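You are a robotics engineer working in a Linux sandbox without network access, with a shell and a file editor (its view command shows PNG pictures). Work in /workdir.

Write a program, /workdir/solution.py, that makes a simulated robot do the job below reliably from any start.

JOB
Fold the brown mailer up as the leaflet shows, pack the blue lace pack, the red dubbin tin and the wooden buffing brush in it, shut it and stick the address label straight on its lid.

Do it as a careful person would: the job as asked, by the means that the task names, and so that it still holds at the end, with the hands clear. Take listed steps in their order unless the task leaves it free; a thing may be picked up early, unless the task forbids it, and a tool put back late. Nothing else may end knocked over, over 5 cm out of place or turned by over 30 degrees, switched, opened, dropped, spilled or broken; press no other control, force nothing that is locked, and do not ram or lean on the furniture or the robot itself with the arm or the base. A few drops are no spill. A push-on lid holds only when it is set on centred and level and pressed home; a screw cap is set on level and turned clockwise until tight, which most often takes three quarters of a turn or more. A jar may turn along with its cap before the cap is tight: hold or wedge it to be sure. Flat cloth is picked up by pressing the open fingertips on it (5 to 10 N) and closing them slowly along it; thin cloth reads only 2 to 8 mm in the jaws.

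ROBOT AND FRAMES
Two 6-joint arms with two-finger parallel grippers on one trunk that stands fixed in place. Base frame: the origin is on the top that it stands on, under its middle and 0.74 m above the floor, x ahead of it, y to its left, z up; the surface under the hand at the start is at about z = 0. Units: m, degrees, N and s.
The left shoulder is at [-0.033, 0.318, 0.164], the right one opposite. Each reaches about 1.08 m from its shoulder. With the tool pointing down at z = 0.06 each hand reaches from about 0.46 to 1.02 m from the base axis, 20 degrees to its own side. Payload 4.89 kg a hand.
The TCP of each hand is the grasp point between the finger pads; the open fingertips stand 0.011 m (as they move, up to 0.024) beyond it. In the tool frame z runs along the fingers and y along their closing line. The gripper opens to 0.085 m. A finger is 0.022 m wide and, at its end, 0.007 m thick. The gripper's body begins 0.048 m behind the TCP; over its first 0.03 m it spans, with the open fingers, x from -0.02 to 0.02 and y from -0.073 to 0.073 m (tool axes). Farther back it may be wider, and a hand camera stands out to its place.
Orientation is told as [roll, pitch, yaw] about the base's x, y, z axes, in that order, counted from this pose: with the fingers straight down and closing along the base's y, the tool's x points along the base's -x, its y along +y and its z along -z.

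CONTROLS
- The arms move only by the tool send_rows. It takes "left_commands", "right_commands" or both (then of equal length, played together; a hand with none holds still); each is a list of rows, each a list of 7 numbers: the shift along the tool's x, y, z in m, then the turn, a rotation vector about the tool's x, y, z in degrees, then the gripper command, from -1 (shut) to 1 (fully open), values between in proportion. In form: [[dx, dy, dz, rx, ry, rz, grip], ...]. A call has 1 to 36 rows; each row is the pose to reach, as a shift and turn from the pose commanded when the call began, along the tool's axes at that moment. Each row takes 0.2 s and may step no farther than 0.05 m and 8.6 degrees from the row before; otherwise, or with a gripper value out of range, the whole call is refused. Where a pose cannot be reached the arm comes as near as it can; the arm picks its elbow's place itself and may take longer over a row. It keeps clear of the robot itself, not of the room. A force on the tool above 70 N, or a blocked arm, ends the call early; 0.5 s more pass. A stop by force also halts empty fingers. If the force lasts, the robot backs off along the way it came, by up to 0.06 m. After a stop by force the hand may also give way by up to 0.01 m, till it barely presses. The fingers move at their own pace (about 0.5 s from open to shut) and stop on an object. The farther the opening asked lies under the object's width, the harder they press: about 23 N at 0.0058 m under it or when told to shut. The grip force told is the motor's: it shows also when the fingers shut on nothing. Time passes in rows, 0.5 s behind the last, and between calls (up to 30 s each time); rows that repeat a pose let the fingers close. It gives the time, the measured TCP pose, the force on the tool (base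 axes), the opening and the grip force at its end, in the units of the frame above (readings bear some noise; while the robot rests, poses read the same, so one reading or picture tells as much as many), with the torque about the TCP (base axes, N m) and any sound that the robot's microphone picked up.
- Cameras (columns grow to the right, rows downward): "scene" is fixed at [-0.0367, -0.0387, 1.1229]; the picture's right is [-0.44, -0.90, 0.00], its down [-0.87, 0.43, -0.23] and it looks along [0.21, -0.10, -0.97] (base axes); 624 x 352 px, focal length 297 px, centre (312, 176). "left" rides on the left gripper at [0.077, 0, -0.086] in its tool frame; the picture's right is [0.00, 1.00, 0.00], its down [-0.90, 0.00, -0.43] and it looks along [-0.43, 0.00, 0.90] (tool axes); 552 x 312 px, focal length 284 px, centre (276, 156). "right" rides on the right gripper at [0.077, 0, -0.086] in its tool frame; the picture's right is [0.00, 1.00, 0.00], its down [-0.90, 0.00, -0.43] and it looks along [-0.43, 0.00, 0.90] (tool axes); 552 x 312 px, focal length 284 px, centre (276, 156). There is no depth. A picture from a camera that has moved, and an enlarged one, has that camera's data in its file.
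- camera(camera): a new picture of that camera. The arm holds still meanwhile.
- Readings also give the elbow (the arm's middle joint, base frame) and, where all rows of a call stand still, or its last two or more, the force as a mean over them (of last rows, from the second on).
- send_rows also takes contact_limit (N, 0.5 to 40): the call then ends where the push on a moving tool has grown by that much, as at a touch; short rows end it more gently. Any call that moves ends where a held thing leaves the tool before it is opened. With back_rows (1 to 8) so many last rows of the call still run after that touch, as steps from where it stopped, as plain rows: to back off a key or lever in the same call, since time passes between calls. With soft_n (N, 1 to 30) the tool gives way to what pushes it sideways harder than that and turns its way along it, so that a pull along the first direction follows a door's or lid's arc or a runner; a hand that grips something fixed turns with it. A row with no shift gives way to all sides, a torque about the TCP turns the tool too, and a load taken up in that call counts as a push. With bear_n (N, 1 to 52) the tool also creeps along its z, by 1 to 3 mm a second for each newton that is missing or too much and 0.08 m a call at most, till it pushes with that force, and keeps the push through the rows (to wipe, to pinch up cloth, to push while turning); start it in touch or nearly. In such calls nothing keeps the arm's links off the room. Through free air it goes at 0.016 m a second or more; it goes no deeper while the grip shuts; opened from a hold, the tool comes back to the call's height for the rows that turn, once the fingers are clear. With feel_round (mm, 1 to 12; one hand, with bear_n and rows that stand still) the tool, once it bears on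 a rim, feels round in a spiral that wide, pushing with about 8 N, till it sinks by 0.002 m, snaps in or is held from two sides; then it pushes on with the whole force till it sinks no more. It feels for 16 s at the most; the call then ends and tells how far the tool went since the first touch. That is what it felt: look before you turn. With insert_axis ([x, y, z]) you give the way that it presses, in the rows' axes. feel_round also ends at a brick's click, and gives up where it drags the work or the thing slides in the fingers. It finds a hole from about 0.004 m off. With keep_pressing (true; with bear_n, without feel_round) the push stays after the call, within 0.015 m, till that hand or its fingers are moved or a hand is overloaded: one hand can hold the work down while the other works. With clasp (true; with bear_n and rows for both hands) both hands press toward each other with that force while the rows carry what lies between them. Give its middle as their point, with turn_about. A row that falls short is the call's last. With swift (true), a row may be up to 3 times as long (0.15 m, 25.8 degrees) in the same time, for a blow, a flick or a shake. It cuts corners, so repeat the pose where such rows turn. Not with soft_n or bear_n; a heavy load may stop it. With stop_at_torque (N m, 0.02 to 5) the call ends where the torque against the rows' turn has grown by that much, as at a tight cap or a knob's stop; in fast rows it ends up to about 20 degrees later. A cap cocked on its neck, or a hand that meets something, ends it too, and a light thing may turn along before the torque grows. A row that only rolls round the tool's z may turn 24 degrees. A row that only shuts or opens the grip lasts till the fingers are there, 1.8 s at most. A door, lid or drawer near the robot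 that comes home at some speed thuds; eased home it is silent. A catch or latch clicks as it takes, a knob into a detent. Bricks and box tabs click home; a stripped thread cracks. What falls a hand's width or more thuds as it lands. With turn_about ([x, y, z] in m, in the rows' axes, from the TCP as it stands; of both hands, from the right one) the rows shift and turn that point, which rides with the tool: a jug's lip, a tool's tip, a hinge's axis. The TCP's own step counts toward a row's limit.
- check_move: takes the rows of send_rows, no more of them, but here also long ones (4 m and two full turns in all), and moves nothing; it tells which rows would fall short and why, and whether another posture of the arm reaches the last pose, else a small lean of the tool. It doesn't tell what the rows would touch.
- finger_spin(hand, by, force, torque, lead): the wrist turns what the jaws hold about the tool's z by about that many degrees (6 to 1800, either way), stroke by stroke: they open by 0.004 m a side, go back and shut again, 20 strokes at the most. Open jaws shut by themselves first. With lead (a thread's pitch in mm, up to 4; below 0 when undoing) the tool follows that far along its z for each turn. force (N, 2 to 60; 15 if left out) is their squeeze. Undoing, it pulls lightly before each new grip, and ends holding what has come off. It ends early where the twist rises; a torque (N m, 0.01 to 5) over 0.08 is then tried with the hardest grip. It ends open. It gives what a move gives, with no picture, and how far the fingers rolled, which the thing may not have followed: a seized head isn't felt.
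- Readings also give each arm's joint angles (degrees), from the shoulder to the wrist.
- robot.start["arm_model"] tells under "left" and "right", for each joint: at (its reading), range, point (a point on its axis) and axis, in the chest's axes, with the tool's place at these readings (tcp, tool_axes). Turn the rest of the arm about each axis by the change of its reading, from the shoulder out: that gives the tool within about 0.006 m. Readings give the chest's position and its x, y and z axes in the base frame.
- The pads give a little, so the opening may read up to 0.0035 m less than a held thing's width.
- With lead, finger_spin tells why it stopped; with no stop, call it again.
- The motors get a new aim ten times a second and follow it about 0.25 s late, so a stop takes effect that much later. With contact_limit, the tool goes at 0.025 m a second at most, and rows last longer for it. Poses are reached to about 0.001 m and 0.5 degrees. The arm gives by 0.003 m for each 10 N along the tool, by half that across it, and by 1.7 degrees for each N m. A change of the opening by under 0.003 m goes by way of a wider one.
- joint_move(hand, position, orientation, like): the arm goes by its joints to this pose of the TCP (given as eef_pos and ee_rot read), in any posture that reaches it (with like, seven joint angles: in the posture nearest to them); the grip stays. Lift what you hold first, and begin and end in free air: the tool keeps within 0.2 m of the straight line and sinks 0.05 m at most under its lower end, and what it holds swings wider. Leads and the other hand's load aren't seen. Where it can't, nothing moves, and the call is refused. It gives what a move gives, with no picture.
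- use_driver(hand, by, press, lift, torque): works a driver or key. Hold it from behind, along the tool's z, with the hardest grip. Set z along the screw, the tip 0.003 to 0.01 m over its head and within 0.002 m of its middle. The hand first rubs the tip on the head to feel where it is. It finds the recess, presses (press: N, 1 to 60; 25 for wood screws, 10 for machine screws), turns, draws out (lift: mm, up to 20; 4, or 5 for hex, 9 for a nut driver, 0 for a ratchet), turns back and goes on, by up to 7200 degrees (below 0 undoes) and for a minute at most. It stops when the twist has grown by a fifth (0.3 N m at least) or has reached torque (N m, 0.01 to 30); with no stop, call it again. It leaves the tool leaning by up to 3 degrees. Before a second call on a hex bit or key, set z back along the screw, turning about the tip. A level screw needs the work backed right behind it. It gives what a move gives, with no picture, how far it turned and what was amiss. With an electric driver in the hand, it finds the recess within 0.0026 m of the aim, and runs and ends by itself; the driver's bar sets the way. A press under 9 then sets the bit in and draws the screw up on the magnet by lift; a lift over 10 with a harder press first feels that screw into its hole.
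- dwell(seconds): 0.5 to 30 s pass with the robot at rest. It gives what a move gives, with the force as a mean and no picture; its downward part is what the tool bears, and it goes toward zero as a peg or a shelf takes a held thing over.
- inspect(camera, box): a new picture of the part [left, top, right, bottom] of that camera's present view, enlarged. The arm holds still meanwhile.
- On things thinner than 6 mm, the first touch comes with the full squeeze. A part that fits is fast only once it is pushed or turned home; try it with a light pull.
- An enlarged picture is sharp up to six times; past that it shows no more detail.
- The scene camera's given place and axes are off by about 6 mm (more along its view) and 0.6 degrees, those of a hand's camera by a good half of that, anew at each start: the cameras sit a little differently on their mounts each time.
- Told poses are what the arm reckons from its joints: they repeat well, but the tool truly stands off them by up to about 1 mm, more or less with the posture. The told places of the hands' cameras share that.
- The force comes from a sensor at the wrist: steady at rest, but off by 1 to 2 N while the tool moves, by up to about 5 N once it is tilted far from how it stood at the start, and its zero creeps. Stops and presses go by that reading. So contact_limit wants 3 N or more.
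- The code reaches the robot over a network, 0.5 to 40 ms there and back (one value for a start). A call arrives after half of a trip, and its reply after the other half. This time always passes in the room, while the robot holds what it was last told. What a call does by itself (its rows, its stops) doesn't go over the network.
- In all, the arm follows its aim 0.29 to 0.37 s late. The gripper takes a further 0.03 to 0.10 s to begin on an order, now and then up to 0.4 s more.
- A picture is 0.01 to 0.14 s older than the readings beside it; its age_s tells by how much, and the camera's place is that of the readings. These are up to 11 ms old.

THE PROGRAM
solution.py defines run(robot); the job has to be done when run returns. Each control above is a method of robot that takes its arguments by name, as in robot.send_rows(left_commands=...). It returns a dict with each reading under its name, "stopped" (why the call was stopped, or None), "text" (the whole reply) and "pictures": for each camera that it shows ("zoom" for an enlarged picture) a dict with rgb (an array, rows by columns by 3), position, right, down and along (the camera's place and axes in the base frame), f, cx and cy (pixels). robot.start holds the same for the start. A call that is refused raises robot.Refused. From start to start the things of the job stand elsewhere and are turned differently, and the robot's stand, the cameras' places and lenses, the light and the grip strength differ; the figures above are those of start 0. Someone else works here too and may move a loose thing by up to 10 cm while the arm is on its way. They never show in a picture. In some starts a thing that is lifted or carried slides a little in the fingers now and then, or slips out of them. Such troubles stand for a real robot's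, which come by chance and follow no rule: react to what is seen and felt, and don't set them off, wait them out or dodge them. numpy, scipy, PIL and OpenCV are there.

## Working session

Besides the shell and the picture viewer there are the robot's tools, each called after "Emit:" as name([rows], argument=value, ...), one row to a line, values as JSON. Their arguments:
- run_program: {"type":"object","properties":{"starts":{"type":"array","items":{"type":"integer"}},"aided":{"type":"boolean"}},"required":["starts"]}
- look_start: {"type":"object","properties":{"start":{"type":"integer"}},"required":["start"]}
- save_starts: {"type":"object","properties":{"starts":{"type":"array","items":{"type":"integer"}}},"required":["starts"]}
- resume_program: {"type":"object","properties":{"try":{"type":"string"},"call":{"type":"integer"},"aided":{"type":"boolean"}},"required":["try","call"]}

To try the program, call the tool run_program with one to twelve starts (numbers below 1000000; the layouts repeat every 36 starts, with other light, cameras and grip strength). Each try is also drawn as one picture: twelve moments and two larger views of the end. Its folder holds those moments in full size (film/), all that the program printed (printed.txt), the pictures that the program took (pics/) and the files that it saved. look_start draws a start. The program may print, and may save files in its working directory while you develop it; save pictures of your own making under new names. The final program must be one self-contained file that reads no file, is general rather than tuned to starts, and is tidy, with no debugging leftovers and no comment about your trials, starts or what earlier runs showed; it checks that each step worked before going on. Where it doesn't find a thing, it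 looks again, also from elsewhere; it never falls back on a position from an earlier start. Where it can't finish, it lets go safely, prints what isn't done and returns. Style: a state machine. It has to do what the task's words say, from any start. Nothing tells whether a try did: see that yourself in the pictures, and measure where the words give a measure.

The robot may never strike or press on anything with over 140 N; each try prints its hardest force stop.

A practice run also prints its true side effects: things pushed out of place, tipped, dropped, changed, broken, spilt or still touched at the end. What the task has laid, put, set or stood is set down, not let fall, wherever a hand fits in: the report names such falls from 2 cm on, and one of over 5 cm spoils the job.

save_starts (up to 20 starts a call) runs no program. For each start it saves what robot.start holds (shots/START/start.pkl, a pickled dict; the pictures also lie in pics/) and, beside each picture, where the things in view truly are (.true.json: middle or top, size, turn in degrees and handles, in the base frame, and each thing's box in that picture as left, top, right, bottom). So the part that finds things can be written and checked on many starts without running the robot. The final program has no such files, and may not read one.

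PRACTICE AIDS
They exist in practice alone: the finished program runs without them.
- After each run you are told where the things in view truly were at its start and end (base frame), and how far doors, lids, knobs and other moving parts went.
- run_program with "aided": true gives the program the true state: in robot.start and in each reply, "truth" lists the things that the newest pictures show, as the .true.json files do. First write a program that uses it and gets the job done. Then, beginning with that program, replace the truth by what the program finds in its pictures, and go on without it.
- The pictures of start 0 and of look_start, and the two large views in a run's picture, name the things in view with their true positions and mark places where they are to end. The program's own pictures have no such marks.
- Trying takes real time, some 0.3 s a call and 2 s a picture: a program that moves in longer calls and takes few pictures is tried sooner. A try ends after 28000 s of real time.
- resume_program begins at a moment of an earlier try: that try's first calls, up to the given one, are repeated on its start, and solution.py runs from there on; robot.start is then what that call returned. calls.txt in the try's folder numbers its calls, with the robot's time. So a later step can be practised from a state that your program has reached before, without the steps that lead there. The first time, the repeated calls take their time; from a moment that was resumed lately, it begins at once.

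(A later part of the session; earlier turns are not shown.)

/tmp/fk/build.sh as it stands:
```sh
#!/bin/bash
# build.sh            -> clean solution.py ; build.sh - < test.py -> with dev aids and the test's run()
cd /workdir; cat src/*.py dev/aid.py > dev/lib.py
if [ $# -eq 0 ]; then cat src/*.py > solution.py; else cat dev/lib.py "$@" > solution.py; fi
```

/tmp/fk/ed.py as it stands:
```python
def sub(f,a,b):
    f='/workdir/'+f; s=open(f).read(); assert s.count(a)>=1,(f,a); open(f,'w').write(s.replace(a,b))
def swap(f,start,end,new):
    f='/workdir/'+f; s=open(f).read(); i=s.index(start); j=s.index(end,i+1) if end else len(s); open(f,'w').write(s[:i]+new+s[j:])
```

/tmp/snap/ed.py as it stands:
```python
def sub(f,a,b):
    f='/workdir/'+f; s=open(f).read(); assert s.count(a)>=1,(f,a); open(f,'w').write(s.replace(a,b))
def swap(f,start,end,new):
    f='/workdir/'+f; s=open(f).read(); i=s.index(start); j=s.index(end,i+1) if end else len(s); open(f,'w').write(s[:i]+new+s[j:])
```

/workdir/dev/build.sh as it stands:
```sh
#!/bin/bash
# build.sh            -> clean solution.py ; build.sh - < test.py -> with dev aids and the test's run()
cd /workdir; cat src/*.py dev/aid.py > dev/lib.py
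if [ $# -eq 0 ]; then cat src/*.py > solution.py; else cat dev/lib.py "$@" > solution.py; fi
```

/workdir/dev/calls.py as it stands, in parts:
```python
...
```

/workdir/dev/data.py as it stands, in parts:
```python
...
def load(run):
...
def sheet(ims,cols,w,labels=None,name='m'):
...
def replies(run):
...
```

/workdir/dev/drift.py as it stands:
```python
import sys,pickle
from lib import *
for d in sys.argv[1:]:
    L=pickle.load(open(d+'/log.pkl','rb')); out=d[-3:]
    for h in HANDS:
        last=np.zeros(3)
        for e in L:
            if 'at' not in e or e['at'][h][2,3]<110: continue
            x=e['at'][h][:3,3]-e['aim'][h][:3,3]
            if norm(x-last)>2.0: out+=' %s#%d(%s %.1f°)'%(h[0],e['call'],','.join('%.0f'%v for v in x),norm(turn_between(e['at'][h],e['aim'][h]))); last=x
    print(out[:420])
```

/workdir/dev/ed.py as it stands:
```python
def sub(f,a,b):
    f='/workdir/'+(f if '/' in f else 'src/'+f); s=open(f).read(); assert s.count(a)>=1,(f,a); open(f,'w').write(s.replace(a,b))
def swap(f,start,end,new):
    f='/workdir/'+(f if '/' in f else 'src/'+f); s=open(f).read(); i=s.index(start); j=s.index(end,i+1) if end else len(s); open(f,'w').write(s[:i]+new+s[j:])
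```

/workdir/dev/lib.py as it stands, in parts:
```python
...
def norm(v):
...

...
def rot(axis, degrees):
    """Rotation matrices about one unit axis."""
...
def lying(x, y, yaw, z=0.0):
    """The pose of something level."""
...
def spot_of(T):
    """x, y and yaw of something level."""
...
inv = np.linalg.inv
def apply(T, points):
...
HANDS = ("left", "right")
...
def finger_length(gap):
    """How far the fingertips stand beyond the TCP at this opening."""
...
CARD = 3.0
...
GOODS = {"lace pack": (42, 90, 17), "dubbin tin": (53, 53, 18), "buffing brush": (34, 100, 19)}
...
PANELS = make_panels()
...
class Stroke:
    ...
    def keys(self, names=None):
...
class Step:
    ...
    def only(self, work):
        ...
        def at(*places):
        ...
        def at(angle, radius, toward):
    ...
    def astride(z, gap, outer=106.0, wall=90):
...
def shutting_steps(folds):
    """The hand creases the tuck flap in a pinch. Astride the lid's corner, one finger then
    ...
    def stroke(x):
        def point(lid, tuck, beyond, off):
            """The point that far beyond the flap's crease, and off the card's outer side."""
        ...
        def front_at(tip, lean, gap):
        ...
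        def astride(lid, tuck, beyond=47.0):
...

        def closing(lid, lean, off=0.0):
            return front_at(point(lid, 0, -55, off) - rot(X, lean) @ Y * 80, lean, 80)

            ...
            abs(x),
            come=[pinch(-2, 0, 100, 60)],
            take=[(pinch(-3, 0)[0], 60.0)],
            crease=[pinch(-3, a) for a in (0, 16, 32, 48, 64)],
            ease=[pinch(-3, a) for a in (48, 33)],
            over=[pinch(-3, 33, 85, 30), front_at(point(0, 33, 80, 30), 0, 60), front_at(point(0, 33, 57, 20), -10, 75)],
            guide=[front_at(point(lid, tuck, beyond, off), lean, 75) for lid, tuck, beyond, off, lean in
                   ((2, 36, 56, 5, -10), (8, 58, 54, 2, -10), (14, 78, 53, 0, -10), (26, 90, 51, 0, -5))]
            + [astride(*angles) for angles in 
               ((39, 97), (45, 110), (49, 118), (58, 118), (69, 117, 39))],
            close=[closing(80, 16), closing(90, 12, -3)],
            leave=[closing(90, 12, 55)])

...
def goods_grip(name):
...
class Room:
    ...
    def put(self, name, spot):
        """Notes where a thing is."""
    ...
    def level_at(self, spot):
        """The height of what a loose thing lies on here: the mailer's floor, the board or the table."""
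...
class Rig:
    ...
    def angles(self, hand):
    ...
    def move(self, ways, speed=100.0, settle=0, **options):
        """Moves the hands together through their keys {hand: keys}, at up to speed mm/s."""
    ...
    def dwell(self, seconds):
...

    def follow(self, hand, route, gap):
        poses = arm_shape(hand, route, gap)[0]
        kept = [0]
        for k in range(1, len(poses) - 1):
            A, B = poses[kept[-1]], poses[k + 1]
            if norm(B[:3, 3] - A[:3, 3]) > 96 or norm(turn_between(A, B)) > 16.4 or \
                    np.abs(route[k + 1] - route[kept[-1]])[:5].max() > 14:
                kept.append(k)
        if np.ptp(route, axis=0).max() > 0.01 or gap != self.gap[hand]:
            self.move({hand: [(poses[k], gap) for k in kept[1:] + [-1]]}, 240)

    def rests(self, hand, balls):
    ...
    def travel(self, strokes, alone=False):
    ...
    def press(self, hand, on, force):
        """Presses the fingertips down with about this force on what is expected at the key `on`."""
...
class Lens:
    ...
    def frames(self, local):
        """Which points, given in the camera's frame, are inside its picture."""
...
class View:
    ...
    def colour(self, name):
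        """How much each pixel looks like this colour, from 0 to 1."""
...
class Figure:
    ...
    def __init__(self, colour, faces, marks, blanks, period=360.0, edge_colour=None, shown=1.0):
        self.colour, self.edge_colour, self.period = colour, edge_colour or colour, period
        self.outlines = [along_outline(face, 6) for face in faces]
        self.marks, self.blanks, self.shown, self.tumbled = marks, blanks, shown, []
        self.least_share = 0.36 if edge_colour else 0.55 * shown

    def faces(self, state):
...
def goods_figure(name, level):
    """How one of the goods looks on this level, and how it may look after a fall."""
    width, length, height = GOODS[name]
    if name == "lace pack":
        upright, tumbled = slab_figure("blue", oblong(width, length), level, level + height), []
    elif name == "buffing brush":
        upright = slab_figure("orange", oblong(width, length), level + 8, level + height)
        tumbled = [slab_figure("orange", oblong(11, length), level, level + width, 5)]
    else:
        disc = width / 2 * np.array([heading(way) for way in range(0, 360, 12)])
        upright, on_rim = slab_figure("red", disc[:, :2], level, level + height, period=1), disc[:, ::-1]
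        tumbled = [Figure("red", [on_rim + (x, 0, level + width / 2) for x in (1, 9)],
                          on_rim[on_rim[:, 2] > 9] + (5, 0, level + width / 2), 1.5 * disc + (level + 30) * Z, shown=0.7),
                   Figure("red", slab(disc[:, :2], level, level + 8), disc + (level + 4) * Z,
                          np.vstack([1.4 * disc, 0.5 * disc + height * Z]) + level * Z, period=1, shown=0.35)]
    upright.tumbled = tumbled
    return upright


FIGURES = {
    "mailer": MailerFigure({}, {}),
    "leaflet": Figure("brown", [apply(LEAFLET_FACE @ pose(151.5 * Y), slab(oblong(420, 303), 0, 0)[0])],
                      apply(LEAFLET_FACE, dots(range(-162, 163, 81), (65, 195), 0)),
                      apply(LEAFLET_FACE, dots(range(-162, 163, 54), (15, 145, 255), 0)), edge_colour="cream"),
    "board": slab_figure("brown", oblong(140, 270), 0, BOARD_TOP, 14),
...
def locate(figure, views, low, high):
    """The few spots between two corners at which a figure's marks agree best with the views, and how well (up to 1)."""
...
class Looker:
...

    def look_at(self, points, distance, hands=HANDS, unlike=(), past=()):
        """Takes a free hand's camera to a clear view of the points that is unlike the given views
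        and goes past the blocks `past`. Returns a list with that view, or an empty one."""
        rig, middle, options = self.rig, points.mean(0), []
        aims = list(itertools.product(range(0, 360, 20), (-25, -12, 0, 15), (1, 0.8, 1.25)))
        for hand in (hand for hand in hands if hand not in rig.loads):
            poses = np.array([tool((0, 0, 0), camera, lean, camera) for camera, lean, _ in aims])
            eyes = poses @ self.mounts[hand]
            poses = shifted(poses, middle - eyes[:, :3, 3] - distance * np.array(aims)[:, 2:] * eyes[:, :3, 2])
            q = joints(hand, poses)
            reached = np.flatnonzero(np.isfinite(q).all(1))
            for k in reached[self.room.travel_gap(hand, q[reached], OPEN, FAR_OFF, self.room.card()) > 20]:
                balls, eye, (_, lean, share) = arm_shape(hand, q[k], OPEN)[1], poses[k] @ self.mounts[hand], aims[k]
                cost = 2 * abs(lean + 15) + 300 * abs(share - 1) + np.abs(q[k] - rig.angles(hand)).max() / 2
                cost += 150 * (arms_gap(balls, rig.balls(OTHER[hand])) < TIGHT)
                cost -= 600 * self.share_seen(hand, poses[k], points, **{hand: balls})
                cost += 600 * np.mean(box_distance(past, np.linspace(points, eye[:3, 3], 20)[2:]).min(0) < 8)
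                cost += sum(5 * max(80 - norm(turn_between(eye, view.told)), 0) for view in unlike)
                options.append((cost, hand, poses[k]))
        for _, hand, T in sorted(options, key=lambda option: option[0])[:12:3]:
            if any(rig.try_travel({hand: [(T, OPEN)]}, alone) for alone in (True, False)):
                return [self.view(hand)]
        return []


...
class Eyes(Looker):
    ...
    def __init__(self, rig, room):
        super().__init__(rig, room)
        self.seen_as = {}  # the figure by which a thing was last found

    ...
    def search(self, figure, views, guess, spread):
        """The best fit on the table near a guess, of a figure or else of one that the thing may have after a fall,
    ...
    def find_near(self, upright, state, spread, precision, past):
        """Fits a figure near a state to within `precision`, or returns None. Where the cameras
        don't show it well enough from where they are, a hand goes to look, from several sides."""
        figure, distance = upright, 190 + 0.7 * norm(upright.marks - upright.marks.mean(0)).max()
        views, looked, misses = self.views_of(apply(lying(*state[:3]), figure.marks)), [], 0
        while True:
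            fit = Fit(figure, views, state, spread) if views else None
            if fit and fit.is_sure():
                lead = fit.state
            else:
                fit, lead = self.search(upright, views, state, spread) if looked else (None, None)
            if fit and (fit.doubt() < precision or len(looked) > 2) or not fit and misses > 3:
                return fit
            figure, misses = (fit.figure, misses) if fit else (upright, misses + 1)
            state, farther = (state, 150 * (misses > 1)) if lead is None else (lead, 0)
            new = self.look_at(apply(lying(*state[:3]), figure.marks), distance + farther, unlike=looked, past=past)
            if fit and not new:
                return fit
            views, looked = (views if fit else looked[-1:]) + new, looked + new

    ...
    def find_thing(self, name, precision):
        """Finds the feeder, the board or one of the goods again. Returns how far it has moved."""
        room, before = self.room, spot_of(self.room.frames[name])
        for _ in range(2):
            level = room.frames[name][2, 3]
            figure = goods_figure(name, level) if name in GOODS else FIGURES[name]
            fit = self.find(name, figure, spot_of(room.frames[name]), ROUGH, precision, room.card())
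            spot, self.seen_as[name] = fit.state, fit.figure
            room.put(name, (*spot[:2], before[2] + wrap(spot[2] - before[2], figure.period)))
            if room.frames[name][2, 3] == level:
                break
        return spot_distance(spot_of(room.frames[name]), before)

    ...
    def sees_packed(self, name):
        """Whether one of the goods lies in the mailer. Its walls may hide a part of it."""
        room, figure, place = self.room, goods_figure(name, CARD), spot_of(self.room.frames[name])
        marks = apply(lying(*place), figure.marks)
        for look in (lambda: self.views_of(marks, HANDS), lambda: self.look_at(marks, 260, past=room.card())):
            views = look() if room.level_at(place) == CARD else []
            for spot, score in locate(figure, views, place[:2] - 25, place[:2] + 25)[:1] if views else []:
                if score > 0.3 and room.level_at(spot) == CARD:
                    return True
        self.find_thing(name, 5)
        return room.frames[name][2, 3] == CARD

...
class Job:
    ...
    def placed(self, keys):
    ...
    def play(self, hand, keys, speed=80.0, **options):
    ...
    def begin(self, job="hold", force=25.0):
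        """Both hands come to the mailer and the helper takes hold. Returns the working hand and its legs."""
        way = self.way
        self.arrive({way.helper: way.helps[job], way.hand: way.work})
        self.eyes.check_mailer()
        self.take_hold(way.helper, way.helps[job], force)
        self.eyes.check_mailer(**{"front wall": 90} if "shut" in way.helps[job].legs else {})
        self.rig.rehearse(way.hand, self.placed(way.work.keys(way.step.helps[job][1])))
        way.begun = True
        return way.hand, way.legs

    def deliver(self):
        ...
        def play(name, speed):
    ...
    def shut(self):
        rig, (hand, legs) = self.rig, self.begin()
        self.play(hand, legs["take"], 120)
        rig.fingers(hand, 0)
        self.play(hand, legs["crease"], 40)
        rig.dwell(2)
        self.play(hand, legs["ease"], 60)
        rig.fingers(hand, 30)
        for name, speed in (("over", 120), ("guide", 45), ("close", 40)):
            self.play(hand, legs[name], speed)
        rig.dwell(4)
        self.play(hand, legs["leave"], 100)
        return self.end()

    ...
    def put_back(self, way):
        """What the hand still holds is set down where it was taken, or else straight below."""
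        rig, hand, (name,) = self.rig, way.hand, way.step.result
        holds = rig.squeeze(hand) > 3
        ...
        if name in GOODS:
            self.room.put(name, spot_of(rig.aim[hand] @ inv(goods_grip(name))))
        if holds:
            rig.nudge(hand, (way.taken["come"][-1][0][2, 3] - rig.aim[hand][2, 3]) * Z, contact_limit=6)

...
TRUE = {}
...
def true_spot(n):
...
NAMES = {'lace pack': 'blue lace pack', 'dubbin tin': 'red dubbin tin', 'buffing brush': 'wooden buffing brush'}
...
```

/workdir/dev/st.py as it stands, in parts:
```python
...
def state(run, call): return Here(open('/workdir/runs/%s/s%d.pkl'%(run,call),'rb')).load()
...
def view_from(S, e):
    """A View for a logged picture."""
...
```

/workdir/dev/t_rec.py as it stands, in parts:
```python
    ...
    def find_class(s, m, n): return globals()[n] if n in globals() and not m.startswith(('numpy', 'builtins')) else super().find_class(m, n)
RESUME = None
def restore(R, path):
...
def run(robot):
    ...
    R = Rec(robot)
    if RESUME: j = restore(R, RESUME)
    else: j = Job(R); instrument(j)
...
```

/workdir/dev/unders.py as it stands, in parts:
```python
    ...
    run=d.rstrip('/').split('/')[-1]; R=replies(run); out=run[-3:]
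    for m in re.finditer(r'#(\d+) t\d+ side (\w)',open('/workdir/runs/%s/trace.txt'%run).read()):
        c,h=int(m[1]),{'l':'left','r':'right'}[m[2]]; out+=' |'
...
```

```bash
cd /workdir/dev; cat > /tmp/e13.py <<'EOF'
from ed import *
sub('e_rig.py','''    def follow(self, hand, route, gap):
''','''    def follow(self, hand, route, gap):
        """Takes a hand along a route. Small errors add up on a long way, so its aim is then taken afresh."""
''')
sub('e_rig.py','''            self.move({hand: [(poses[k], gap) for k in kept[1:] + [-1]]}, 240)
''','''            self.move({hand: [(poses[k], gap) for k in kept[1:] + [-1]]}, 240, settle=3)
            self.aim[hand] = self.at(hand)
''')
sub('g_eyes.py','''    def look_at(self, points, distance, hands=HANDS, unlike=(), past=()):''','''    def look_at(self, points, distance, hands=HANDS, unlike=(), past=(), aslant=False):''')
sub('g_eyes.py','''                cost = 2 * abs(lean + 15) + 300 * abs(share - 1) + np.abs(q[k] - rig.angles(hand)).max() / 2
''','''                cost = 10 * (15 - lean) if aslant else 2 * abs(lean + 15)
                cost += 300 * abs(share - 1) + np.abs(q[k] - rig.angles(hand)).max() / 2
''')
sub('g_eyes.py','''            new = self.look_at(apply(lying(*state[:3]), figure.marks), distance + farther, unlike=looked, past=past)
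''','''            new = self.look_at(apply(lying(*state[:3]), figure.marks), distance + farther, unlike=looked, past=past,
                               aslant=figure.shows_aslant_only or bool(figure.tumbled) and misses > 1)
''')
sub('f_sight.py','''        self.least_share = 0.36 if edge_colour else 0.55 * shown
''','''        self.least_share, self.shows_aslant_only = 0.36 if edge_colour else 0.55 * shown, shown < 0.5
''')
sub('f_sight.py','period=1, shown=0.35)]','period=1, shown=0.3)]')
sub('g_eyes.py','''            figure = goods_figure(name, level) if name in GOODS else FIGURES[name]
''','''            figure = goods_figure(name, level) if name in GOODS else FIGURES[name]
            figure = self.seen_as[name] if self.seen_as[name] in figure.tumbled else figure
''')
sub('g_eyes.py','''        self.seen_as = {}  # the figure by which a thing was last found''','''        self.seen_as = dict(FIGURES)  # the figure by which each thing was last found''')
sub('g_eyes.py','''        """Whether one of the goods lies in the mailer. Its walls may hide a part of it."""
        room, figure, place = self.room, goods_figure(name, CARD), spot_of(self.room.frames[name])
''','''        """Whether one of the goods lies in the mailer. The walls may hide a part of it, and all the colour
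        of one that is upside down: of that, only the fingers tell that they held it till it was down."""
        room, figure, place = self.room, goods_figure(name, CARD), spot_of(self.room.frames[name])
        if self.seen_as[name].shows_aslant_only and room.level_at(place) == CARD:
            return True
''')
sub('h_job.py','''        way.begun = True
        rig.move({hand: way.taken["come"][:-1]}, 80)
''','''        rig.travel({hand: way.taken["come"] + self.placed(way.work.keys())})
        way.begun = True
        rig.move({hand: way.taken["come"][:-1]}, 80)
''')
sub('h_job.py','''            self.room.put(name, spot_of(rig.aim[hand] @ inv(goods_grip(name))))
''','''            self.room.put(name, spot_of(rig.aim[hand] @ inv(goods_grip(name))))
            self.eyes.seen_as[name] = FIGURES[name]
''')
sub('c_strokes.py','''            + [astride(*angles) for angles in 
               ((39, 97), (45, 110), (49, 118), (58, 118), (69, 117, 39))],
            close=[closing(80, 16), closing(90, 12, -3)],
''','''            + [astride(*angles) for angles in ((39, 97), (45, 110), (49, 118), (58, 118), (66, 117, 37))],
            close=[closing(76, 6), closing(86, 8)],
            home=[closing(86, 8, 10), closing(86, 12, 10, 30), closing(90, 12, 0, 30)],
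''')
sub('c_strokes.py','''        def closing(lid, lean, off=0.0):
            return front_at(point(lid, 0, -55, off) - rot(X, lean) @ Y * 80, lean, 80)''','''        def closing(lid, lean, off=0.0, behind=55.0):
            return front_at(point(lid, 0, -behind, off) - rot(X, lean) @ Y * 80, lean, 80)''')
sub('c_strokes.py','leave=[closing(90, 12, 55)])','leave=[closing(90, 12, 55, 40)])')
sub('h_job.py','''            self.play(hand, legs[name], speed)
        rig.dwell(4)''','''            self.play(hand, legs[name], speed)
        self.play(hand, legs["home"][:-1], 60)
        rig.press(hand, self.placed(legs["home"])[-1], 15)
        rig.dwell(4)''')
sub('../dev/t_rec.py','''    if RESUME: j = restore(R, RESUME)''','''    if robot.start['clock'] > 5: j = restore(R, RESUME[min(RESUME, key=lambda t: abs(t - robot.start['clock']))])''')
sub('../dev/t_rec.py','RESUME = None',"RESUME = {508: '/workdir/runs/089_start249/s284.pkl', 659: '/workdir/runs/089_start245/s378.pkl'}")
EOF
python - < /tmp/e13.py; ls ../runs/089_start245/s3*.pkl ../runs/089_start249/s28*; sed -n 60,64p ../runs/089_start245/trace.txt | cut -c1-100; (cd ..; dev/build.sh dev/t_rec.py); python - <<'EOF'
from lib import *
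s=shutting_steps({})[0].work[0]
for leg in ('guide','close','home','leave'):
    for T,g in s.legs[leg][-3:]:
        print(leg,[apply(T,(0,y,finger_length(g)))[1:].round(1).tolist() for y in (-g/2-7,-g/2,g/2,g/2+7)],round(g))
print(PANELS['tuck flap'][2].max(0),PANELS['front wall'][2].min(0))
EOF
```

```text
../runs/089_start245/s301.pkl
../runs/089_start245/s325.pkl
../runs/089_start245/s327.pkl
../runs/089_start245/s342.pkl
../runs/089_start245/s345.pkl
../runs/089_start245/s355.pkl
../runs/089_start245/s374.pkl
../runs/089_start245/s379.pkl
../runs/089_start249/s284.pkl
#379 t659 plan @274,-168,4 p2 c0
   #401 stop: stopped in row 25 (right hand): the held thing left the tool; the commanded pose is no
   #404 stop: stopped in row 4 (left hand): the held thing left the tool; the commanded pose is now 
   #408 stop: stopped in row 3 (right hand): the held thing left the tool; the commanded pose is now
#381 t659 shut r ERR(12,10,-6) p4 c0
guide [[-46.3, 107.0], [-39.5, 108.3], [15.1, 118.8], [21.9, 120.1]] 56
guide [[-49.5, 90.2], [-42.9, 92.5], [9.3, 111.4], [15.9, 113.8]] 56
guide [[-51.8, 86.1], [-45.2, 88.2], [5.2, 104.2], [11.9, 106.4]] 53
close [[-84.9, 85.4], [-77.9, 86.2], [1.6, 94.5], [8.6, 95.3]] 80
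close [[-86.4, 72.2], [-79.5, 73.2], [-0.3, 84.3], [6.7, 85.3]] 80
home [[-85.7, 82.2], [-78.8, 83.2], [0.4, 94.3], [7.4, 95.3]] 80
home [[-109.6, 78.0], [-102.7, 79.4], [-24.5, 96.1], [-17.6, 97.5]] 80
home [[-110.6, 62.1], [-103.8, 63.6], [-25.5, 80.2], [-18.7, 81.7]] 80
leave [[-100.6, 117.1], [-93.8, 118.6], [-15.5, 135.2], [-8.7, 136.7]] 80
[ 88.  321.    1.5] [-100.  -135.5    1.5]Traceback (most recent call last):
  File "<stdin>", line 62, in <module>
  File "/workdir/dev/ed.py", line 2, in sub
    f='/workdir/'+(f if '/' in f else 'src/'+f); s=open(f).read(); assert s.count(a)>=1,(f,a); open(f,'w').write(s.replace(a,b))
                                                   ~~~~^^^
FileNotFoundError: [Errno 2] No such file or directory: '/workdir/../dev/t_rec.py'
```

```bash
cd /workdir/dev; python - <<'EOF'
from ed import *
sub('dev/t_rec.py','''    if RESUME: j = restore(R, RESUME)''','''    if robot.start['clock'] > 5: j = restore(R, RESUME[min(RESUME, key=lambda t: abs(t - robot.start['clock']))])''')
sub('dev/t_rec.py','RESUME = None',"RESUME = {508: '/workdir/runs/089_start249/s284.pkl', 659: '/workdir/runs/089_start245/s379.pkl'}")
EOF
(cd ..; dev/build.sh dev/t_rec.py); sed -n 283,285p ../runs/089_start249/calls.txt; sed -n 376,380p ../runs/089_start245/calls.txt
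```

```text
283 505.2 s send_rows
284 507.7 s send_rows
285 507.9 s camera
376 656.4 s camera
377 656.4 s camera
378 659.4 s send_rows
379 659.5 s camera
380 659.9 s camera
```

Emit:
resume_program(try="089_start249", call=284, aided=true)

```text
start 249: the program ran to its end; ended at 901 s after 231 calls; force stops 0; side effects: none; picture: runs/090_start249/film.png
truly, at the start (base frame, m): brown mailer middle [0.26, 0.248, 0.002], turned 107.0 degrees; blue lace pack middle [0.033, 0.751, 0.018], turned -94.0 degrees; brown mailer inside top [0.257, 0.247, 0.003], turned 107.0 degrees; red dubbin tin middle [0.122, 0.745, 0.018], turned -98.0 degrees; wooden buffing brush middle [0.213, 0.75, 0.019], turned -87.0 degrees; address label middle [0.18, -0.091, 0.075], turned 64.0 degrees; brown mailer left inner wall middle [0.325, 0.032, 0.002], turned to 0.0 degrees (shut 90.0, open 0.0); brown mailer left wall top middle [0.313, 0.072, 0.002], turned to 0.0 degrees (shut 90.0, open 0.0); goods board middle [0.123, 0.75, 0.005], turned -90.0 degrees; brown mailer left front ear middle [0.389, 0.155, 0.002], turned to -0.0 degrees (shut 90.0, open 0.0); brown mailer left outer wall middle [0.301, 0.112, 0.002], turned to -0.0 degrees (shut 90.0, open 0.0); brown mailer left back ear middle [0.205, 0.099, 0.002], turned to 0.0 degrees (shut 90.0, open 0.0); brown mailer front wall middle [0.354, 0.276, 0.002], turned to 0.0 degrees (shut 90.0, open 0.0); label feeder middle [0.147, -0.075, 0.038], turned 64.0 degrees; brown mailer back wall middle [0.167, 0.22, 0.002], turned to -0.0 degrees (shut 90.0, open 0.0); brown mailer left lid wing middle [0.111, 0.076, 0.002], turned to 0.0 degrees (shut 90.0, open 0.0)
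truly, at the end (base frame, m): address label middle [0.313, 0.095, 0.078], turned 0.0 degrees; brown mailer lid middle [0.3, 0.092, 0.076], turned to 91.3 degrees (shut 90.0, open 0.0); brown mailer right wall top middle [0.4, 0.092, 0.079], turned to 87.4 degrees (shut 90.0, open 0.0); brown mailer left wall top middle [0.2, 0.092, 0.079], turned to 88.7 degrees (shut 90.0, open 0.0); brown mailer back wall middle [0.3, 0.15, 0.04], turned to 91.0 degrees (shut 90.0, open 0.0); brown mailer right lid wing middle [0.392, 0.094, 0.047], turned to 91.2 degrees (shut 90.0, open 0.0); brown mailer tuck flap middle [0.3, 0.035, 0.039], turned to 88.4 degrees (shut 90.0, open 0.0); brown mailer front wall middle [0.3, 0.032, 0.04], turned to 89.3 degrees (shut 90.0, open 0.0); brown mailer right inner wall middle [0.397, 0.092, 0.041], turned to 92.1 degrees (shut 90.0, open 0.0); brown mailer right outer wall middle [0.404, 0.092, 0.04], turned to 89.7 degrees (shut 90.0, open 0.0); brown mailer left lid wing middle [0.208, 0.094, 0.047], turned to 89.5 degrees (shut 90.0, open 0.0); brown mailer left inner wall middle [0.204, 0.092, 0.041], turned to 90.7 degrees (shut 90.0, open 0.0); brown mailer left outer wall middle [0.197, 0.092, 0.04], turned to 89.7 degrees (shut 90.0, open 0.0); label feeder middle [0.147, -0.075, 0.038], turned 64.0 degrees
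truly, parts that move: brown mailer left inner wall turns from 90 (shut) to 0 (open) degrees: 0 at the start, 0 to 109.8 on the way, 90.7 at the end; brown mailer left wall top turns from 90 (shut) to 0 (open) degrees: 0 at the start, 0 to 98.2 on the way, 88.7 at the end; brown mailer left front ear turns from 90 (shut) to 0 (open) degrees: -0 at the start, -36.4 to 89.6 on the way, 89.5 at the end; brown mailer left outer wall turns from 90 (shut) to 0 (open) degrees: -0 at the start, -0 to 90.3 on the way, 89.7 at the end; brown mailer left back ear turns from 90 (shut) to 0 (open) degrees: 0 at the start, -36.6 to 90.6 on the way, 89.5 at the end; brown mailer front wall turns from 90 (shut) to 0 (open) degrees: 0 at the start, 0 to 149.2 on the way, 89.3 at the end; brown mailer back wall turns from 90 (shut) to 0 (open) degrees: -0 at the start, -0 to 150.2 on the way, 91 at the end; brown mailer left lid wing turns from 90 (shut) to 0 (open) degrees: 0 at the start, -1.4 to 157.3 on the way, 89.5 at the end
verify: the step 'pack' did not work
The parcel is packed, shut and labelled.
t900 calls 231 pics 84 cpu 42
```

```bash
cd /workdir/dev; cut -c1-170 ../runs/090_start249/trace.txt; python drift.py ../runs/090_start249;  c=$(grep " shut " ../runs/090_start249/trace.txt | sed 's/#\([0-9]*\).*/\1/'); python calls.py 090_start249 $((c+16)) $((c+32)) | cut -c1-150
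```

```text
   #1 stop: stopped in row 9 (left hand): the held thing left the tool; the commanded pose is now the 
#4 t509 verify !!Trouble: the step 'pack' did not work [] fw=90 bw=86/82 rfe=90 rbe=90 row=90 rwt=88 riw=92 lfe=/90 lbe=/90 low=90 lwt=89 liw=91 -301,-431,-119 t180 p16 c
#34 t572 recover p0 c0
#34 t572 plan @298,71,-132 p2 c5
#36 t572 pick l p7 c1
#54 t595 stow l p3 c0
#63 t613 verify 55,-16,-58 t180 p0 c0
#63 t613 plan @299,71,-132 p3 c0
#66 t613 pick l p5 c0
#81 t633 stow l p3 c0
#89 t646 verify -2,1,-90 t0 p3 c0
#93 t652 plan @299,71,-132 p2 c19
#95 t652 wing l p4 c1
#110 t701 verify bw=91 llw=90 p3 c0
#113 t701 plan @299,70,-132 p0 c1
#113 t701 drag r> to 299,90,0 p1 c0
#122 t726 plan @299,91,-0 p2 c0
#124 t726 wing l p4 c0
#138 t748 verify ERR(1,4,-1) rlw=91 p3 c0
#141 t748 plan @301,96,-1 ERR(1,4,-1) p0 c0
   #167 stop: stopped in row 3 (left hand): the held thing left the tool; the commanded pose is now the 
#141 t748 shut r p4 c1
#168 t795 verify l=91 tf=88 p3 c0
#171 t795 plan @299,93,0 p0 c1
#171 t795 peel r p4 c1
#184 t823 stick r p3 c1
#198 t859 verify 13,3,0 t2 label 13,3,0 p3 c1
#202 t862 plan @300,92,0 p0 c0
   #222 stop: stopped in row 1 (left hand): the held thing left the tool; the commanded pose is now the 
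#202 t862 smooth l p1 c0
#228 t898 verify 13,3,0 t2 label 13,3,-0 p2 c1
#231 t900 plan @300,92,0 p0 c0
#231 t900 finish p0 c0
249
#157 t773 M(300,92,0) l(-106,-5,78 g73 F-0,0,20) r(-1,84,246 g76 F1,-1,-0) fw=90 bw=87 tf=33 rfe=90 rbe=90 row=90 rwt=88 riw=92 rlw=91 lfe=90 lbe=90 l
#158 t779 M(300,92,0) l(-106,-5,78 g73 F-1,1,20) r(0,-19,99 g55 F-2,-2,7) bw=91 l=58 tf=118  
#159 t781 M(300,92,0) l(-106,-5,78 g73 F-0,1,20) r(0,-37,80 g81 F0,1,3) l=82 tf=97  
#160 t782 M(300,92,0) l(-106,-5,78 g73 F-1,1,20) r(0,-62,87 g80 F-0,0,-0)  
#161 t784 M(300,92,0) l(-106,-5,78 g73 F-0,1,20) r(0,-63,68 g81 F-1,-0,2) l=91 tf=89  
#162 t785 M(300,92,0) l(-106,-5,78 g73 F-0,1,20) r(1,-62,67 g82 F-1,-0,7)  
#163 t786 M(300,92,0) l(-106,-5,78 g73 F-0,1,20) r(0,-62,66 g83 F-1,1,10)  
#164 t787 M(300,92,0) l(-106,-5,78 g73 F-0,1,20) r(0,-62,66 g84 F-2,1,12)  
#165 t792 M(300,92,0) l(-106,-5,78 g73 F-1,1,20) r(0,-62,66 g84 F-2,1,12)  
#166 t793 M(300,92,0) l(-106,-5,78 g73 F-1,0,20) r(-0,-53,127 g81 F-0,0,-1)  
#167 t794 M(300,92,0) l(-109,-6,87 g69 F-1,-0,0) r(-0,-53,127 g81 F-0,0,-1) row 3 (left hand): the held thing left the tool;  
#168 t795 M(300,92,0) l(-135,-5,125 g70 F-1,-1,-0) r(-0,-54,127 g81 F-0,0,-1)  
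#172 t799 M(300,92,0) l(-135,-5,125 g70 F-1,-1,-0) r(-169,-162,178 g85 F1,-1,-0)  
```

View /workdir/runs/090_start249/film.png

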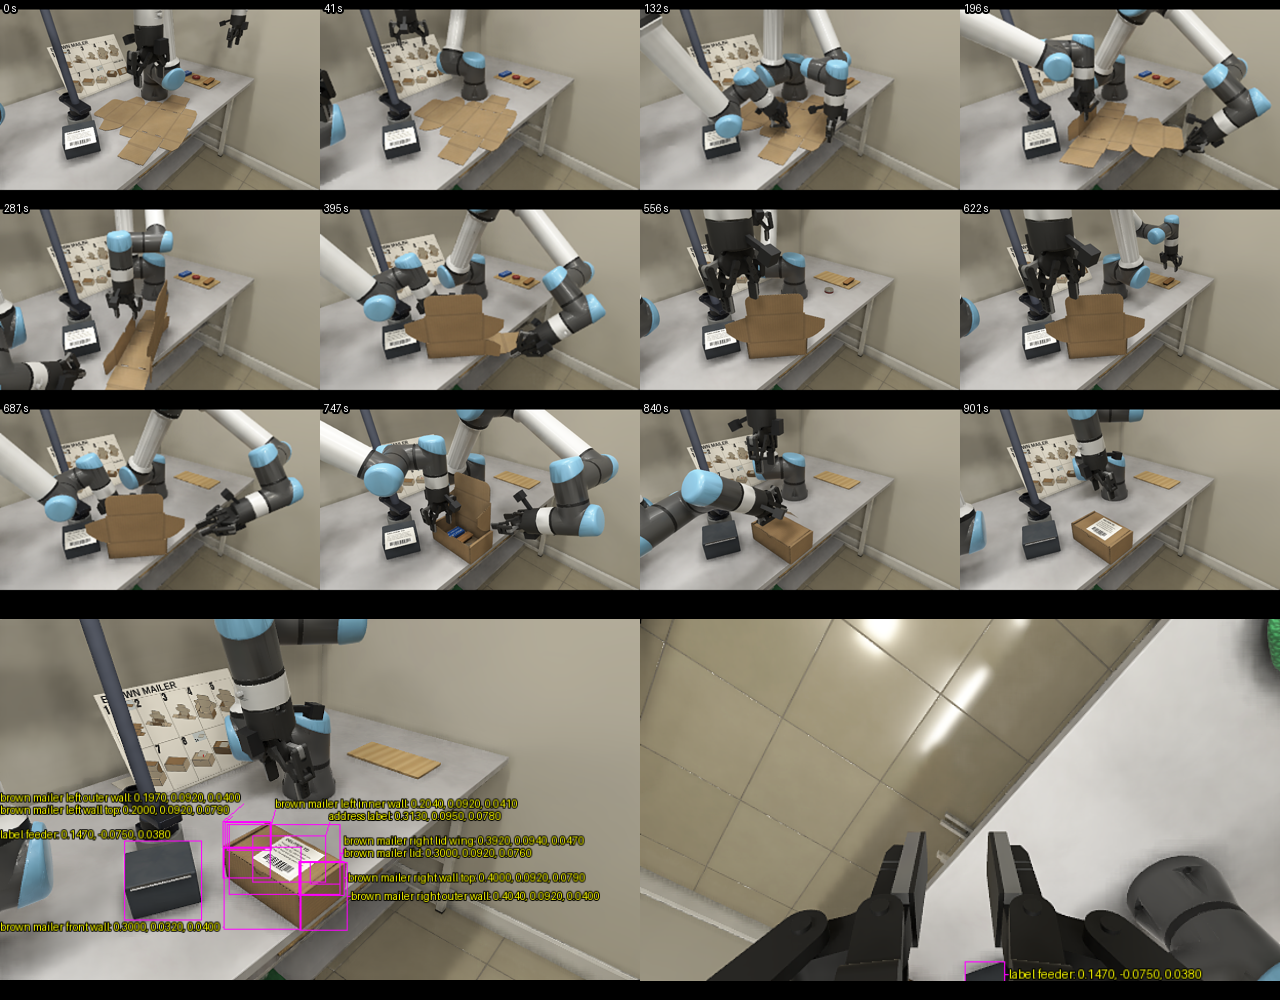

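```bash
cd /workdir/dev
cat > /tmp/a.py <<'EOF'
from lib import *
from data import replies
import re
for run in ('089_start222','089_start231','089_start216','089_start227'):
    R=replies(run); last={}; out=run
    for i,r in enumerate(R):
        for t in r.get('truth') or []:
            if t['name'] in NAMES.values() and ('pack' in t['name'] or 'tin' in t['name'] or 'brush' in t['name']):
                p=1000*np.array(t['middle'])
                if t['name'] in last and norm(p-last[t['name']])>6 and p[2]<25 and last[t['name']][2]<25: out+=' %s#%d:%.0f'%(t['name'].split()[-1],i+1,norm(p-last[t['name']]))
                last[t['name']]=p
    print(out); print('   ',re.findall(r'#(\d+) t\d+ pick \w !!\w+: the (\w+ \w+ \w+)',open('/workdir/runs/%s/trace.txt'%run).read()))
EOF
python - < /tmp/a.py; grep -n "pick" ../runs/089_start231/trace.txt | cut -c1-150; OMP_NUM_THREADS=1 python fake.py -i 26
```

```text
47:#287 t546 pick l !!Moved: the lace pack is not between the fingers [] p5 c0
52:#302 t563 pick l !!Moved: the lace pack is not between the fingers [] ERR(-1,2,0) p5 c0
57:#316 t576 pick l ERR(-1,2,0) p4 c0
61:#338 t607 pick l p5 c0
65:#361 t638 pick l p5 c0
26: FAIL there is no room for the hands plan sim 0 cpu 51Traceback (most recent call last):
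  File "<stdin>", line 9, in <module>
KeyError: 'middle'
```

Emit:
look_start(start=26)

```text
clock: 0.0
left_eef_pos: [0.4702, -0.0683, 0.27]
left_ee_rot: [-0.1, 0.1, 0.1]
left_contact_force: [0.0, 0.0, 0.0]
left_wrist_torque: [0.0, 0.0, 0.0]
left_finger_gap: 0.0853
left_grip_force: 0.1
left_joint angles: [37.8, 18.6, 0.0, 79.4, 97.9, 89.8, 37.9]
left_elbow: [0.163, 0.3311, 0.567]
right_eef_pos: [0.3512, -0.8916, 0.3167]
right_ee_rot: [0.0, 0.0, 0.0]
right_contact_force: [0.0, 0.0, 0.0]
right_wrist_torque: [0.0, 0.0, 0.0]
right_finger_gap: 0.0853
right_grip_force: 0.0
right_joint angles: [-72.4, 6.3, 0.0, 87.7, 94.0, 90.0, -72.4]
right_elbow: [0.081, -0.4619, 0.5861]
chest position: [0.0, 0.0001, 0.1641]
chest axes: [[1.0, 0.0004, 0.0], [-0.0004, 1.0, 0.0], [0.0, 0.0, 1.0]]
pictures: runs/091_start26/pics/000_scene.png, runs/091_start26/pics/000_right.png, runs/091_start26/pics/000_left.png
```

View /workdir/runs/091_start26/pics/000_scene.png

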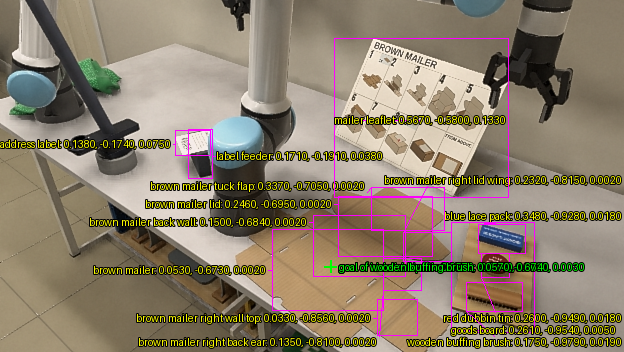

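```bash
cd /workdir/dev; grep -n "def true_pose" -A8 aid.py; sed -i "s/p=1000\*np.array(t\['middle'\])/TRUE[t['name']]=t; p=true_pose(t['name'])[:3,3]/" /tmp/a.py; python - < /tmp/a.py; grep -n "^def shoves" -B2 -A40 ../src/c_strokes.py; grep -n "^def front_wall_steps" -A36 ../src/c_strokes.py; head -20 top.py
```

```text
29:def true_pose(name, z=0):
30-    t = TRUE[name]
31-    return lying(t['centre'][0] * 1000, t['centre'][1] * 1000, t['yaw'], z)
32-
33-
34-def true_spot(n):
35-    if n == 'mailer': return spot_of(true_pose('brown mailer'))
36-    if n == 'leaflet': return spot_of(true_pose('mailer leaflet') @ pose((0, -96, 0)))
37-    if n == 'feeder': return spot_of(true_pose('label feeder') @ pose((0, -36.3, 0)))
089_start222 pack#319:645 pack#320:592 pack#324:9 tin#345:453 tin#346:708 tin#349:7 tin#350:16 brush#369:683 brush#370:557 pack#407:203 tin#407:37 brush#407:105
    [('285', 'lace pack is'), ('296', 'lace pack is')]
089_start231 pack#329:1064 pack#334:8 tin#352:1050 tin#356:6 tin#357:15 brush#376:703 brush#377:273 pack#416:147 tin#416:76 brush#416:48 pack#451:19 tin#451:19 brush#451:19
    [('287', 'lace pack is'), ('302', 'lace pack is')]
089_start216 tin#331:31 tin#355:798 tin#356:33 tin#361:17 pack#380:957 pack#381:58 pack#385:8 pack#386:9 brush#432:806 pack#468:283 tin#468:90 brush#468:184
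    [('322', 'dubbin tin is'), ('390', 'buffing brush is'), ('404', 'buffing brush is')]
089_start227 pack#248:30 tin#290:379 tin#294:6 tin#295:17 pack#317:476 pack#318:438 pack#322:6 pack#323:10 brush#344:252 pack#377:114 tin#377:56 brush#377:35
    [('239', 'lace pack is')]
116-
117-
118:def shoves(folds):
119-    """The ways to move the flat blank or the shut box: (stroke, the motions that it can give)."""
120-    if folds:
121-        edges = [(x, 60.5 * s, 90 * s, 50) for x in (-80, 0, 80) for s in (-1, 1)] + [(105, 0, 0, 50), (-105, 0, 180, 50)]
122-        places = []
123-    else:
124-        right = [(88, 280, 0), (152, 176, -37), (225, 54.5, 90), (225, -54.5, 270), (154, -95, 0), (263, 30, 0)]
125-        edges = [(0, -135.5, 270, 0), (0, 321, 90, 0)]
126-        edges += [(s * x, y, 90 - s * (90 - outward), 0) for x, y, outward in right for s in (1, -1)]
127-        places = [(0, 235), (0, -95), (220, 0), (-220, 0)]
128-    return ([shove for edge in edges for shove in edge_pushes(*edge, mailer_rim(folds))]
129-            + [shove for place in places for shove in slides(*place)])
130-
131-
132-def drag_grips(folds):
133-    """The holds for the half-made box: a pinch on its front wall, and a press on a flat side flap."""
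134-    flaps = [220 * s for side, s in SIDES.items() if f"{side} outer wall" not in folds]
135-    return front_pinches([(-65, 0), (65, 0)], height=54) + [grip for x in flaps for grip in presses(x, 0, 0, gap=0.0)]
136-
137-
138-def under_panel(crease, outward, angle, radius, below):
139-    """A point on the outer side of a panel that is folded up by angle."""
140-    along, up = cos(angle) * outward + sin(angle) * Z, cos(angle) * Z - sin(angle) * outward
141-    return np.asarray(crease, float) + radius * along - below * up
142-
143-
144-def front_wall_steps(folds):
145-    """One fingertip lifts the edge a little by friction and hands it over to the flank of the
146-    other. Both then fold the wall well past upright, so that it springs back to nearly upright."""
147-    def flanks(first, second):
148-        """The hand with its two fingers' leading corners at these (y, z)."""
149-        (y, z), (dy, dz) = np.add(first, second) / 2, np.subtract(first, second)
150-        turn = rot(Z, -atan2(dy, 56)) @ rot(Y, atan2(dz, 56))
151-        return pose((55, y, z), turn) @ tool((0, -11, 0), 270, gap=50), 50.0
152-
153-    def level(y, z):
154-        return flanks((y, z), (y, z))
155-
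156-    def behind(angle, radius=58):
157-        return level(*under_panel((0, -58.9, 1.5), -Y, angle, radius, 1.5)[1:])
158-
144:def front_wall_steps(folds):
145-    """One fingertip lifts the edge a little by friction and hands it over to the flank of the
146-    other. Both then fold the wall well past upright, so that it springs back to nearly upright."""
147-    def flanks(first, second):
148-        """The hand with its two fingers' leading corners at these (y, z)."""
149-        (y, z), (dy, dz) = np.add(first, second) / 2, np.subtract(first, second)
150-        turn = rot(Z, -atan2(dy, 56)) @ rot(Y, atan2(dz, 56))
151-        return pose((55, y, z), turn) @ tool((0, -11, 0), 270, gap=50), 50.0
152-
153-    def level(y, z):
154-        return flanks((y, z), (y, z))
155-
156-    def behind(angle, radius=58):
157-        return level(*under_panel((0, -58.9, 1.5), -Y, angle, radius, 1.5)[1:])
158-
159-    def holds(pushed_at):
160-        """The blank would swivel about shut fingers that press far beside the push."""
161-        return [way.on_side(s) for s in (1, -1) for x, lean, toward, gap in
162-                ((45, 0, 0, OPEN), (45, 18, 90, OPEN), (72, 25, 0, 0), (72, 30, 45, 0), (72, 35, 90, 0), (10, 32, 60, 0))
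163-                if gap or abs(s * x - pushed_at) < 70
164-                for way in presses(x, 36 - lean / 8, 90, lean=lean, toward=toward, gap=gap)]
165-
166-    edge = -135.5
167-    stroke = Stroke(
168-        bears=(55, -100, 0),
169-        come=[level(-110, 45), level(-85, 10)],
170-        on=[level(-85, CARD)],
171-        off=[level(-85, 10)],
172-        aside=[flanks((edge - 8, 10), (edge - 15, 11)), flanks((edge - 8, 2), (edge - 15, 3))],
173-        lift=[flanks((edge + a, za), (edge + b, zb)) for a, za, b, zb in
174-              ((-7, 0, -14, 1), (5, 0, -2, 1), (5, 0, -2, 1), (5, 4, -2, 1), (5, 9, -2, 1), (5, 9, 5, 1),
175-               (-1, 9, 7, 1), (0, 9, 8, 9))],
176-        fold=[level(-58.9 - 70 * cos(a) - 1.5 * sin(a), 75 * sin(a) - 7) for a in (15, 25, 35, 45, 55, 65)]
177-        + [behind(a) for a in (75, 90, 105, 120, 132, 143)] + [behind(153, 56)],
178-        leave=[behind(a) for a in (120, 95, 70, 55)] + [behind(58, 115)])
179-    changes = {moment: {"front wall": a} for moment, a in ((("fold", 1), 20), (("fold", -1), 145), (END, 80))}
180-    return [Step("front wall", folds, work.either_way(), changes, hold=(holds(x), None))
"""top(room, [(spot, folds)], arms) -> image"""
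from lib import *
def top(room,items=(),arms=(),title='',k=0.36,dots=()):
    im=np.full((int(1200*k),int(1700*k),3),255,np.uint8); px=lambda P:np.int32(np.stack([850-np.asarray(P)[...,1],760-np.asarray(P)[...,0]],-1)*k)
    cv2.rectangle(im,*map(tuple,px(room.table).tolist()),(225,225,225),-1)
    for s in (1,-1): cv2.circle(im,px((60,420*s)).tolist(),int(75*k),(120,120,120),-1); cv2.circle(im,px((60,420*s)).tolist(),int(225*k),(180,180,180))
    for b in MAST[:2]+list(room.blocks.values()): cv2.polylines(im,[cv2.convexHull(px(b.corners()))],True,(0,0,0))
    for spot,folds,c in items:
        for n,T in panel_poses(folds).items(): cv2.polylines(im,[px(apply(lying(*spot)@T,PANELS[n][2]))],True,c)
    for b,c in arms:
        for p,r in zip(b,ARM_RADII): cv2.circle(im,px(p).tolist(),int(r*k),c)
    for p in dots: cv2.circle(im,px(p).tolist(),1,(255,0,0))
    cv2.putText(im,title,(4,16),0,.55,(0,0,0)); return im
def save(ims,cols):
    from data import sheet; sheet(ims,cols,ims[0].shape[1])
```

```bash
cd /workdir/dev; cat > inplace.py <<'EOF'
from st import *
from data import *
import glob,re,sys
ims=[];lab=[]
for d in sys.argv[1:]:
    run=d.split('/')[-1]; L=load(run); out=run[-3:]
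    ss=sorted(int(re.search(r's(\d+).pkl',f)[1]) for f in glob.glob(d+'/s[0-9]*.pkl'))
    for e in L:
        if 'sees_in_place' not in e['tag']: continue
        S=state(run,min(s for s in ss if s>=e['call'])); name,=S['job']['way'].step.result
        v=view_from(S,e); TRUE.clear(); TRUE.update(e['true']); t=true_spot(name)
        spot=spot_of(e['aim'][e['cam']]@inv(goods_grip(name))); fig=goods_figure(name,S['room'].level_at(spot))
        c=locate(fig,[v],spot[:2]-60,spot[:2]+60); near=locate(fig,[v],spot[:2]-5,spot[:2]+5)
        loc=lambda p:','.join('%.0f'%x for x in apply(inv(lying(*spot)),(*p[:2],0))[:2])
        out+=' | %s T%s F%s %.2f/%.2f'%(name[0],loc(t),loc(c[0][0]),near[0][1],c[0][1])
        if norm(c[0][0][:2]-spot[:2])>=13:
            ims+=[e['pic']['rgb'],np.uint8(255*np.dstack([v.colour(fig.colour)*(0.4+0.6*v.open)]*3))]; lab+=[run[-3:]+' %d'%e['call'],'']
    print(out)
sheet(ims[:16],4,320,lab)
EOF
python inplace.py ../runs/089*
```

```text
216 | d T3,30 F5,25 0.05/0.60 | d T1,-1 F0,0 0.73/0.73 | l T1,-1 F-1,-5 0.47/0.47 | b T0,-1 F1,-18 0.44/0.45 | b T0,-1 F0,-18 0.44/0.44
218 | l T-0,-1 F-0,0 0.52/0.52 | d T-1,-2 F0,0 0.73/0.73 | b T0,1 F-2,-5 0.54/0.54
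222 | l T1,-2 F-11,-17 0.25/0.34 | l T1,-1 F-11,-17 0.26/0.34 | d T1,-5 F-0,-5 0.64/0.64 | b T0,-1 F-0,-11 0.42/0.47
226 | l T0,-2 F-1,-5 0.42/0.42 | d T-0,-3 F0,0 0.70/0.70 | b T-1,-1 F2,-7 0.55/0.55
227 | d T-0,-2 F0,0 0.70/0.70 | l T1,-2 F-1,-5 0.66/0.66 | b T0,-1 F1,-11 0.54/0.55
231 | l T-0,-1 F25,-9 0.27/0.36 | l T-0,-1 F22,-13 0.29/0.36 | d T-1,0 F0,-0 0.69/0.69 | b T-0,-2 F1,-11 0.50/0.52
243 | l T2,-1 F5,-5 0.62/0.62 | d T1,-1 F-4,-2 0.62/0.62 | b T-1,-0 F-1,-5 0.49/0.49
245 | l T-1,-1 F1,-7 0.52/0.52 | d T-0,0 F0,0 0.67/0.67 | b T0,-1 F0,-7 0.54/0.54
246 | l T-0,-2 F1,-5 0.53/0.53 | d T-0,0 F0,0 0.69/0.69 | b T-1,-2 F1,-10 0.48/0.49
247 | l T-1,-0 F-1,-5 0.63/0.63 | d T-0,-1 F0,0 0.69/0.69 | b T-1,-1 F1,-11 0.52/0.55
249 | l T1,-2 F1,-10 0.52/0.54 | d T0,-4 F2,-5 0.70/0.70
250 | l T1,-1 F1,-5 0.48/0.48 | d T0,-3 F-4,-3 0.60/0.60 | b T0,0 F0,-5 0.54/0.54
```

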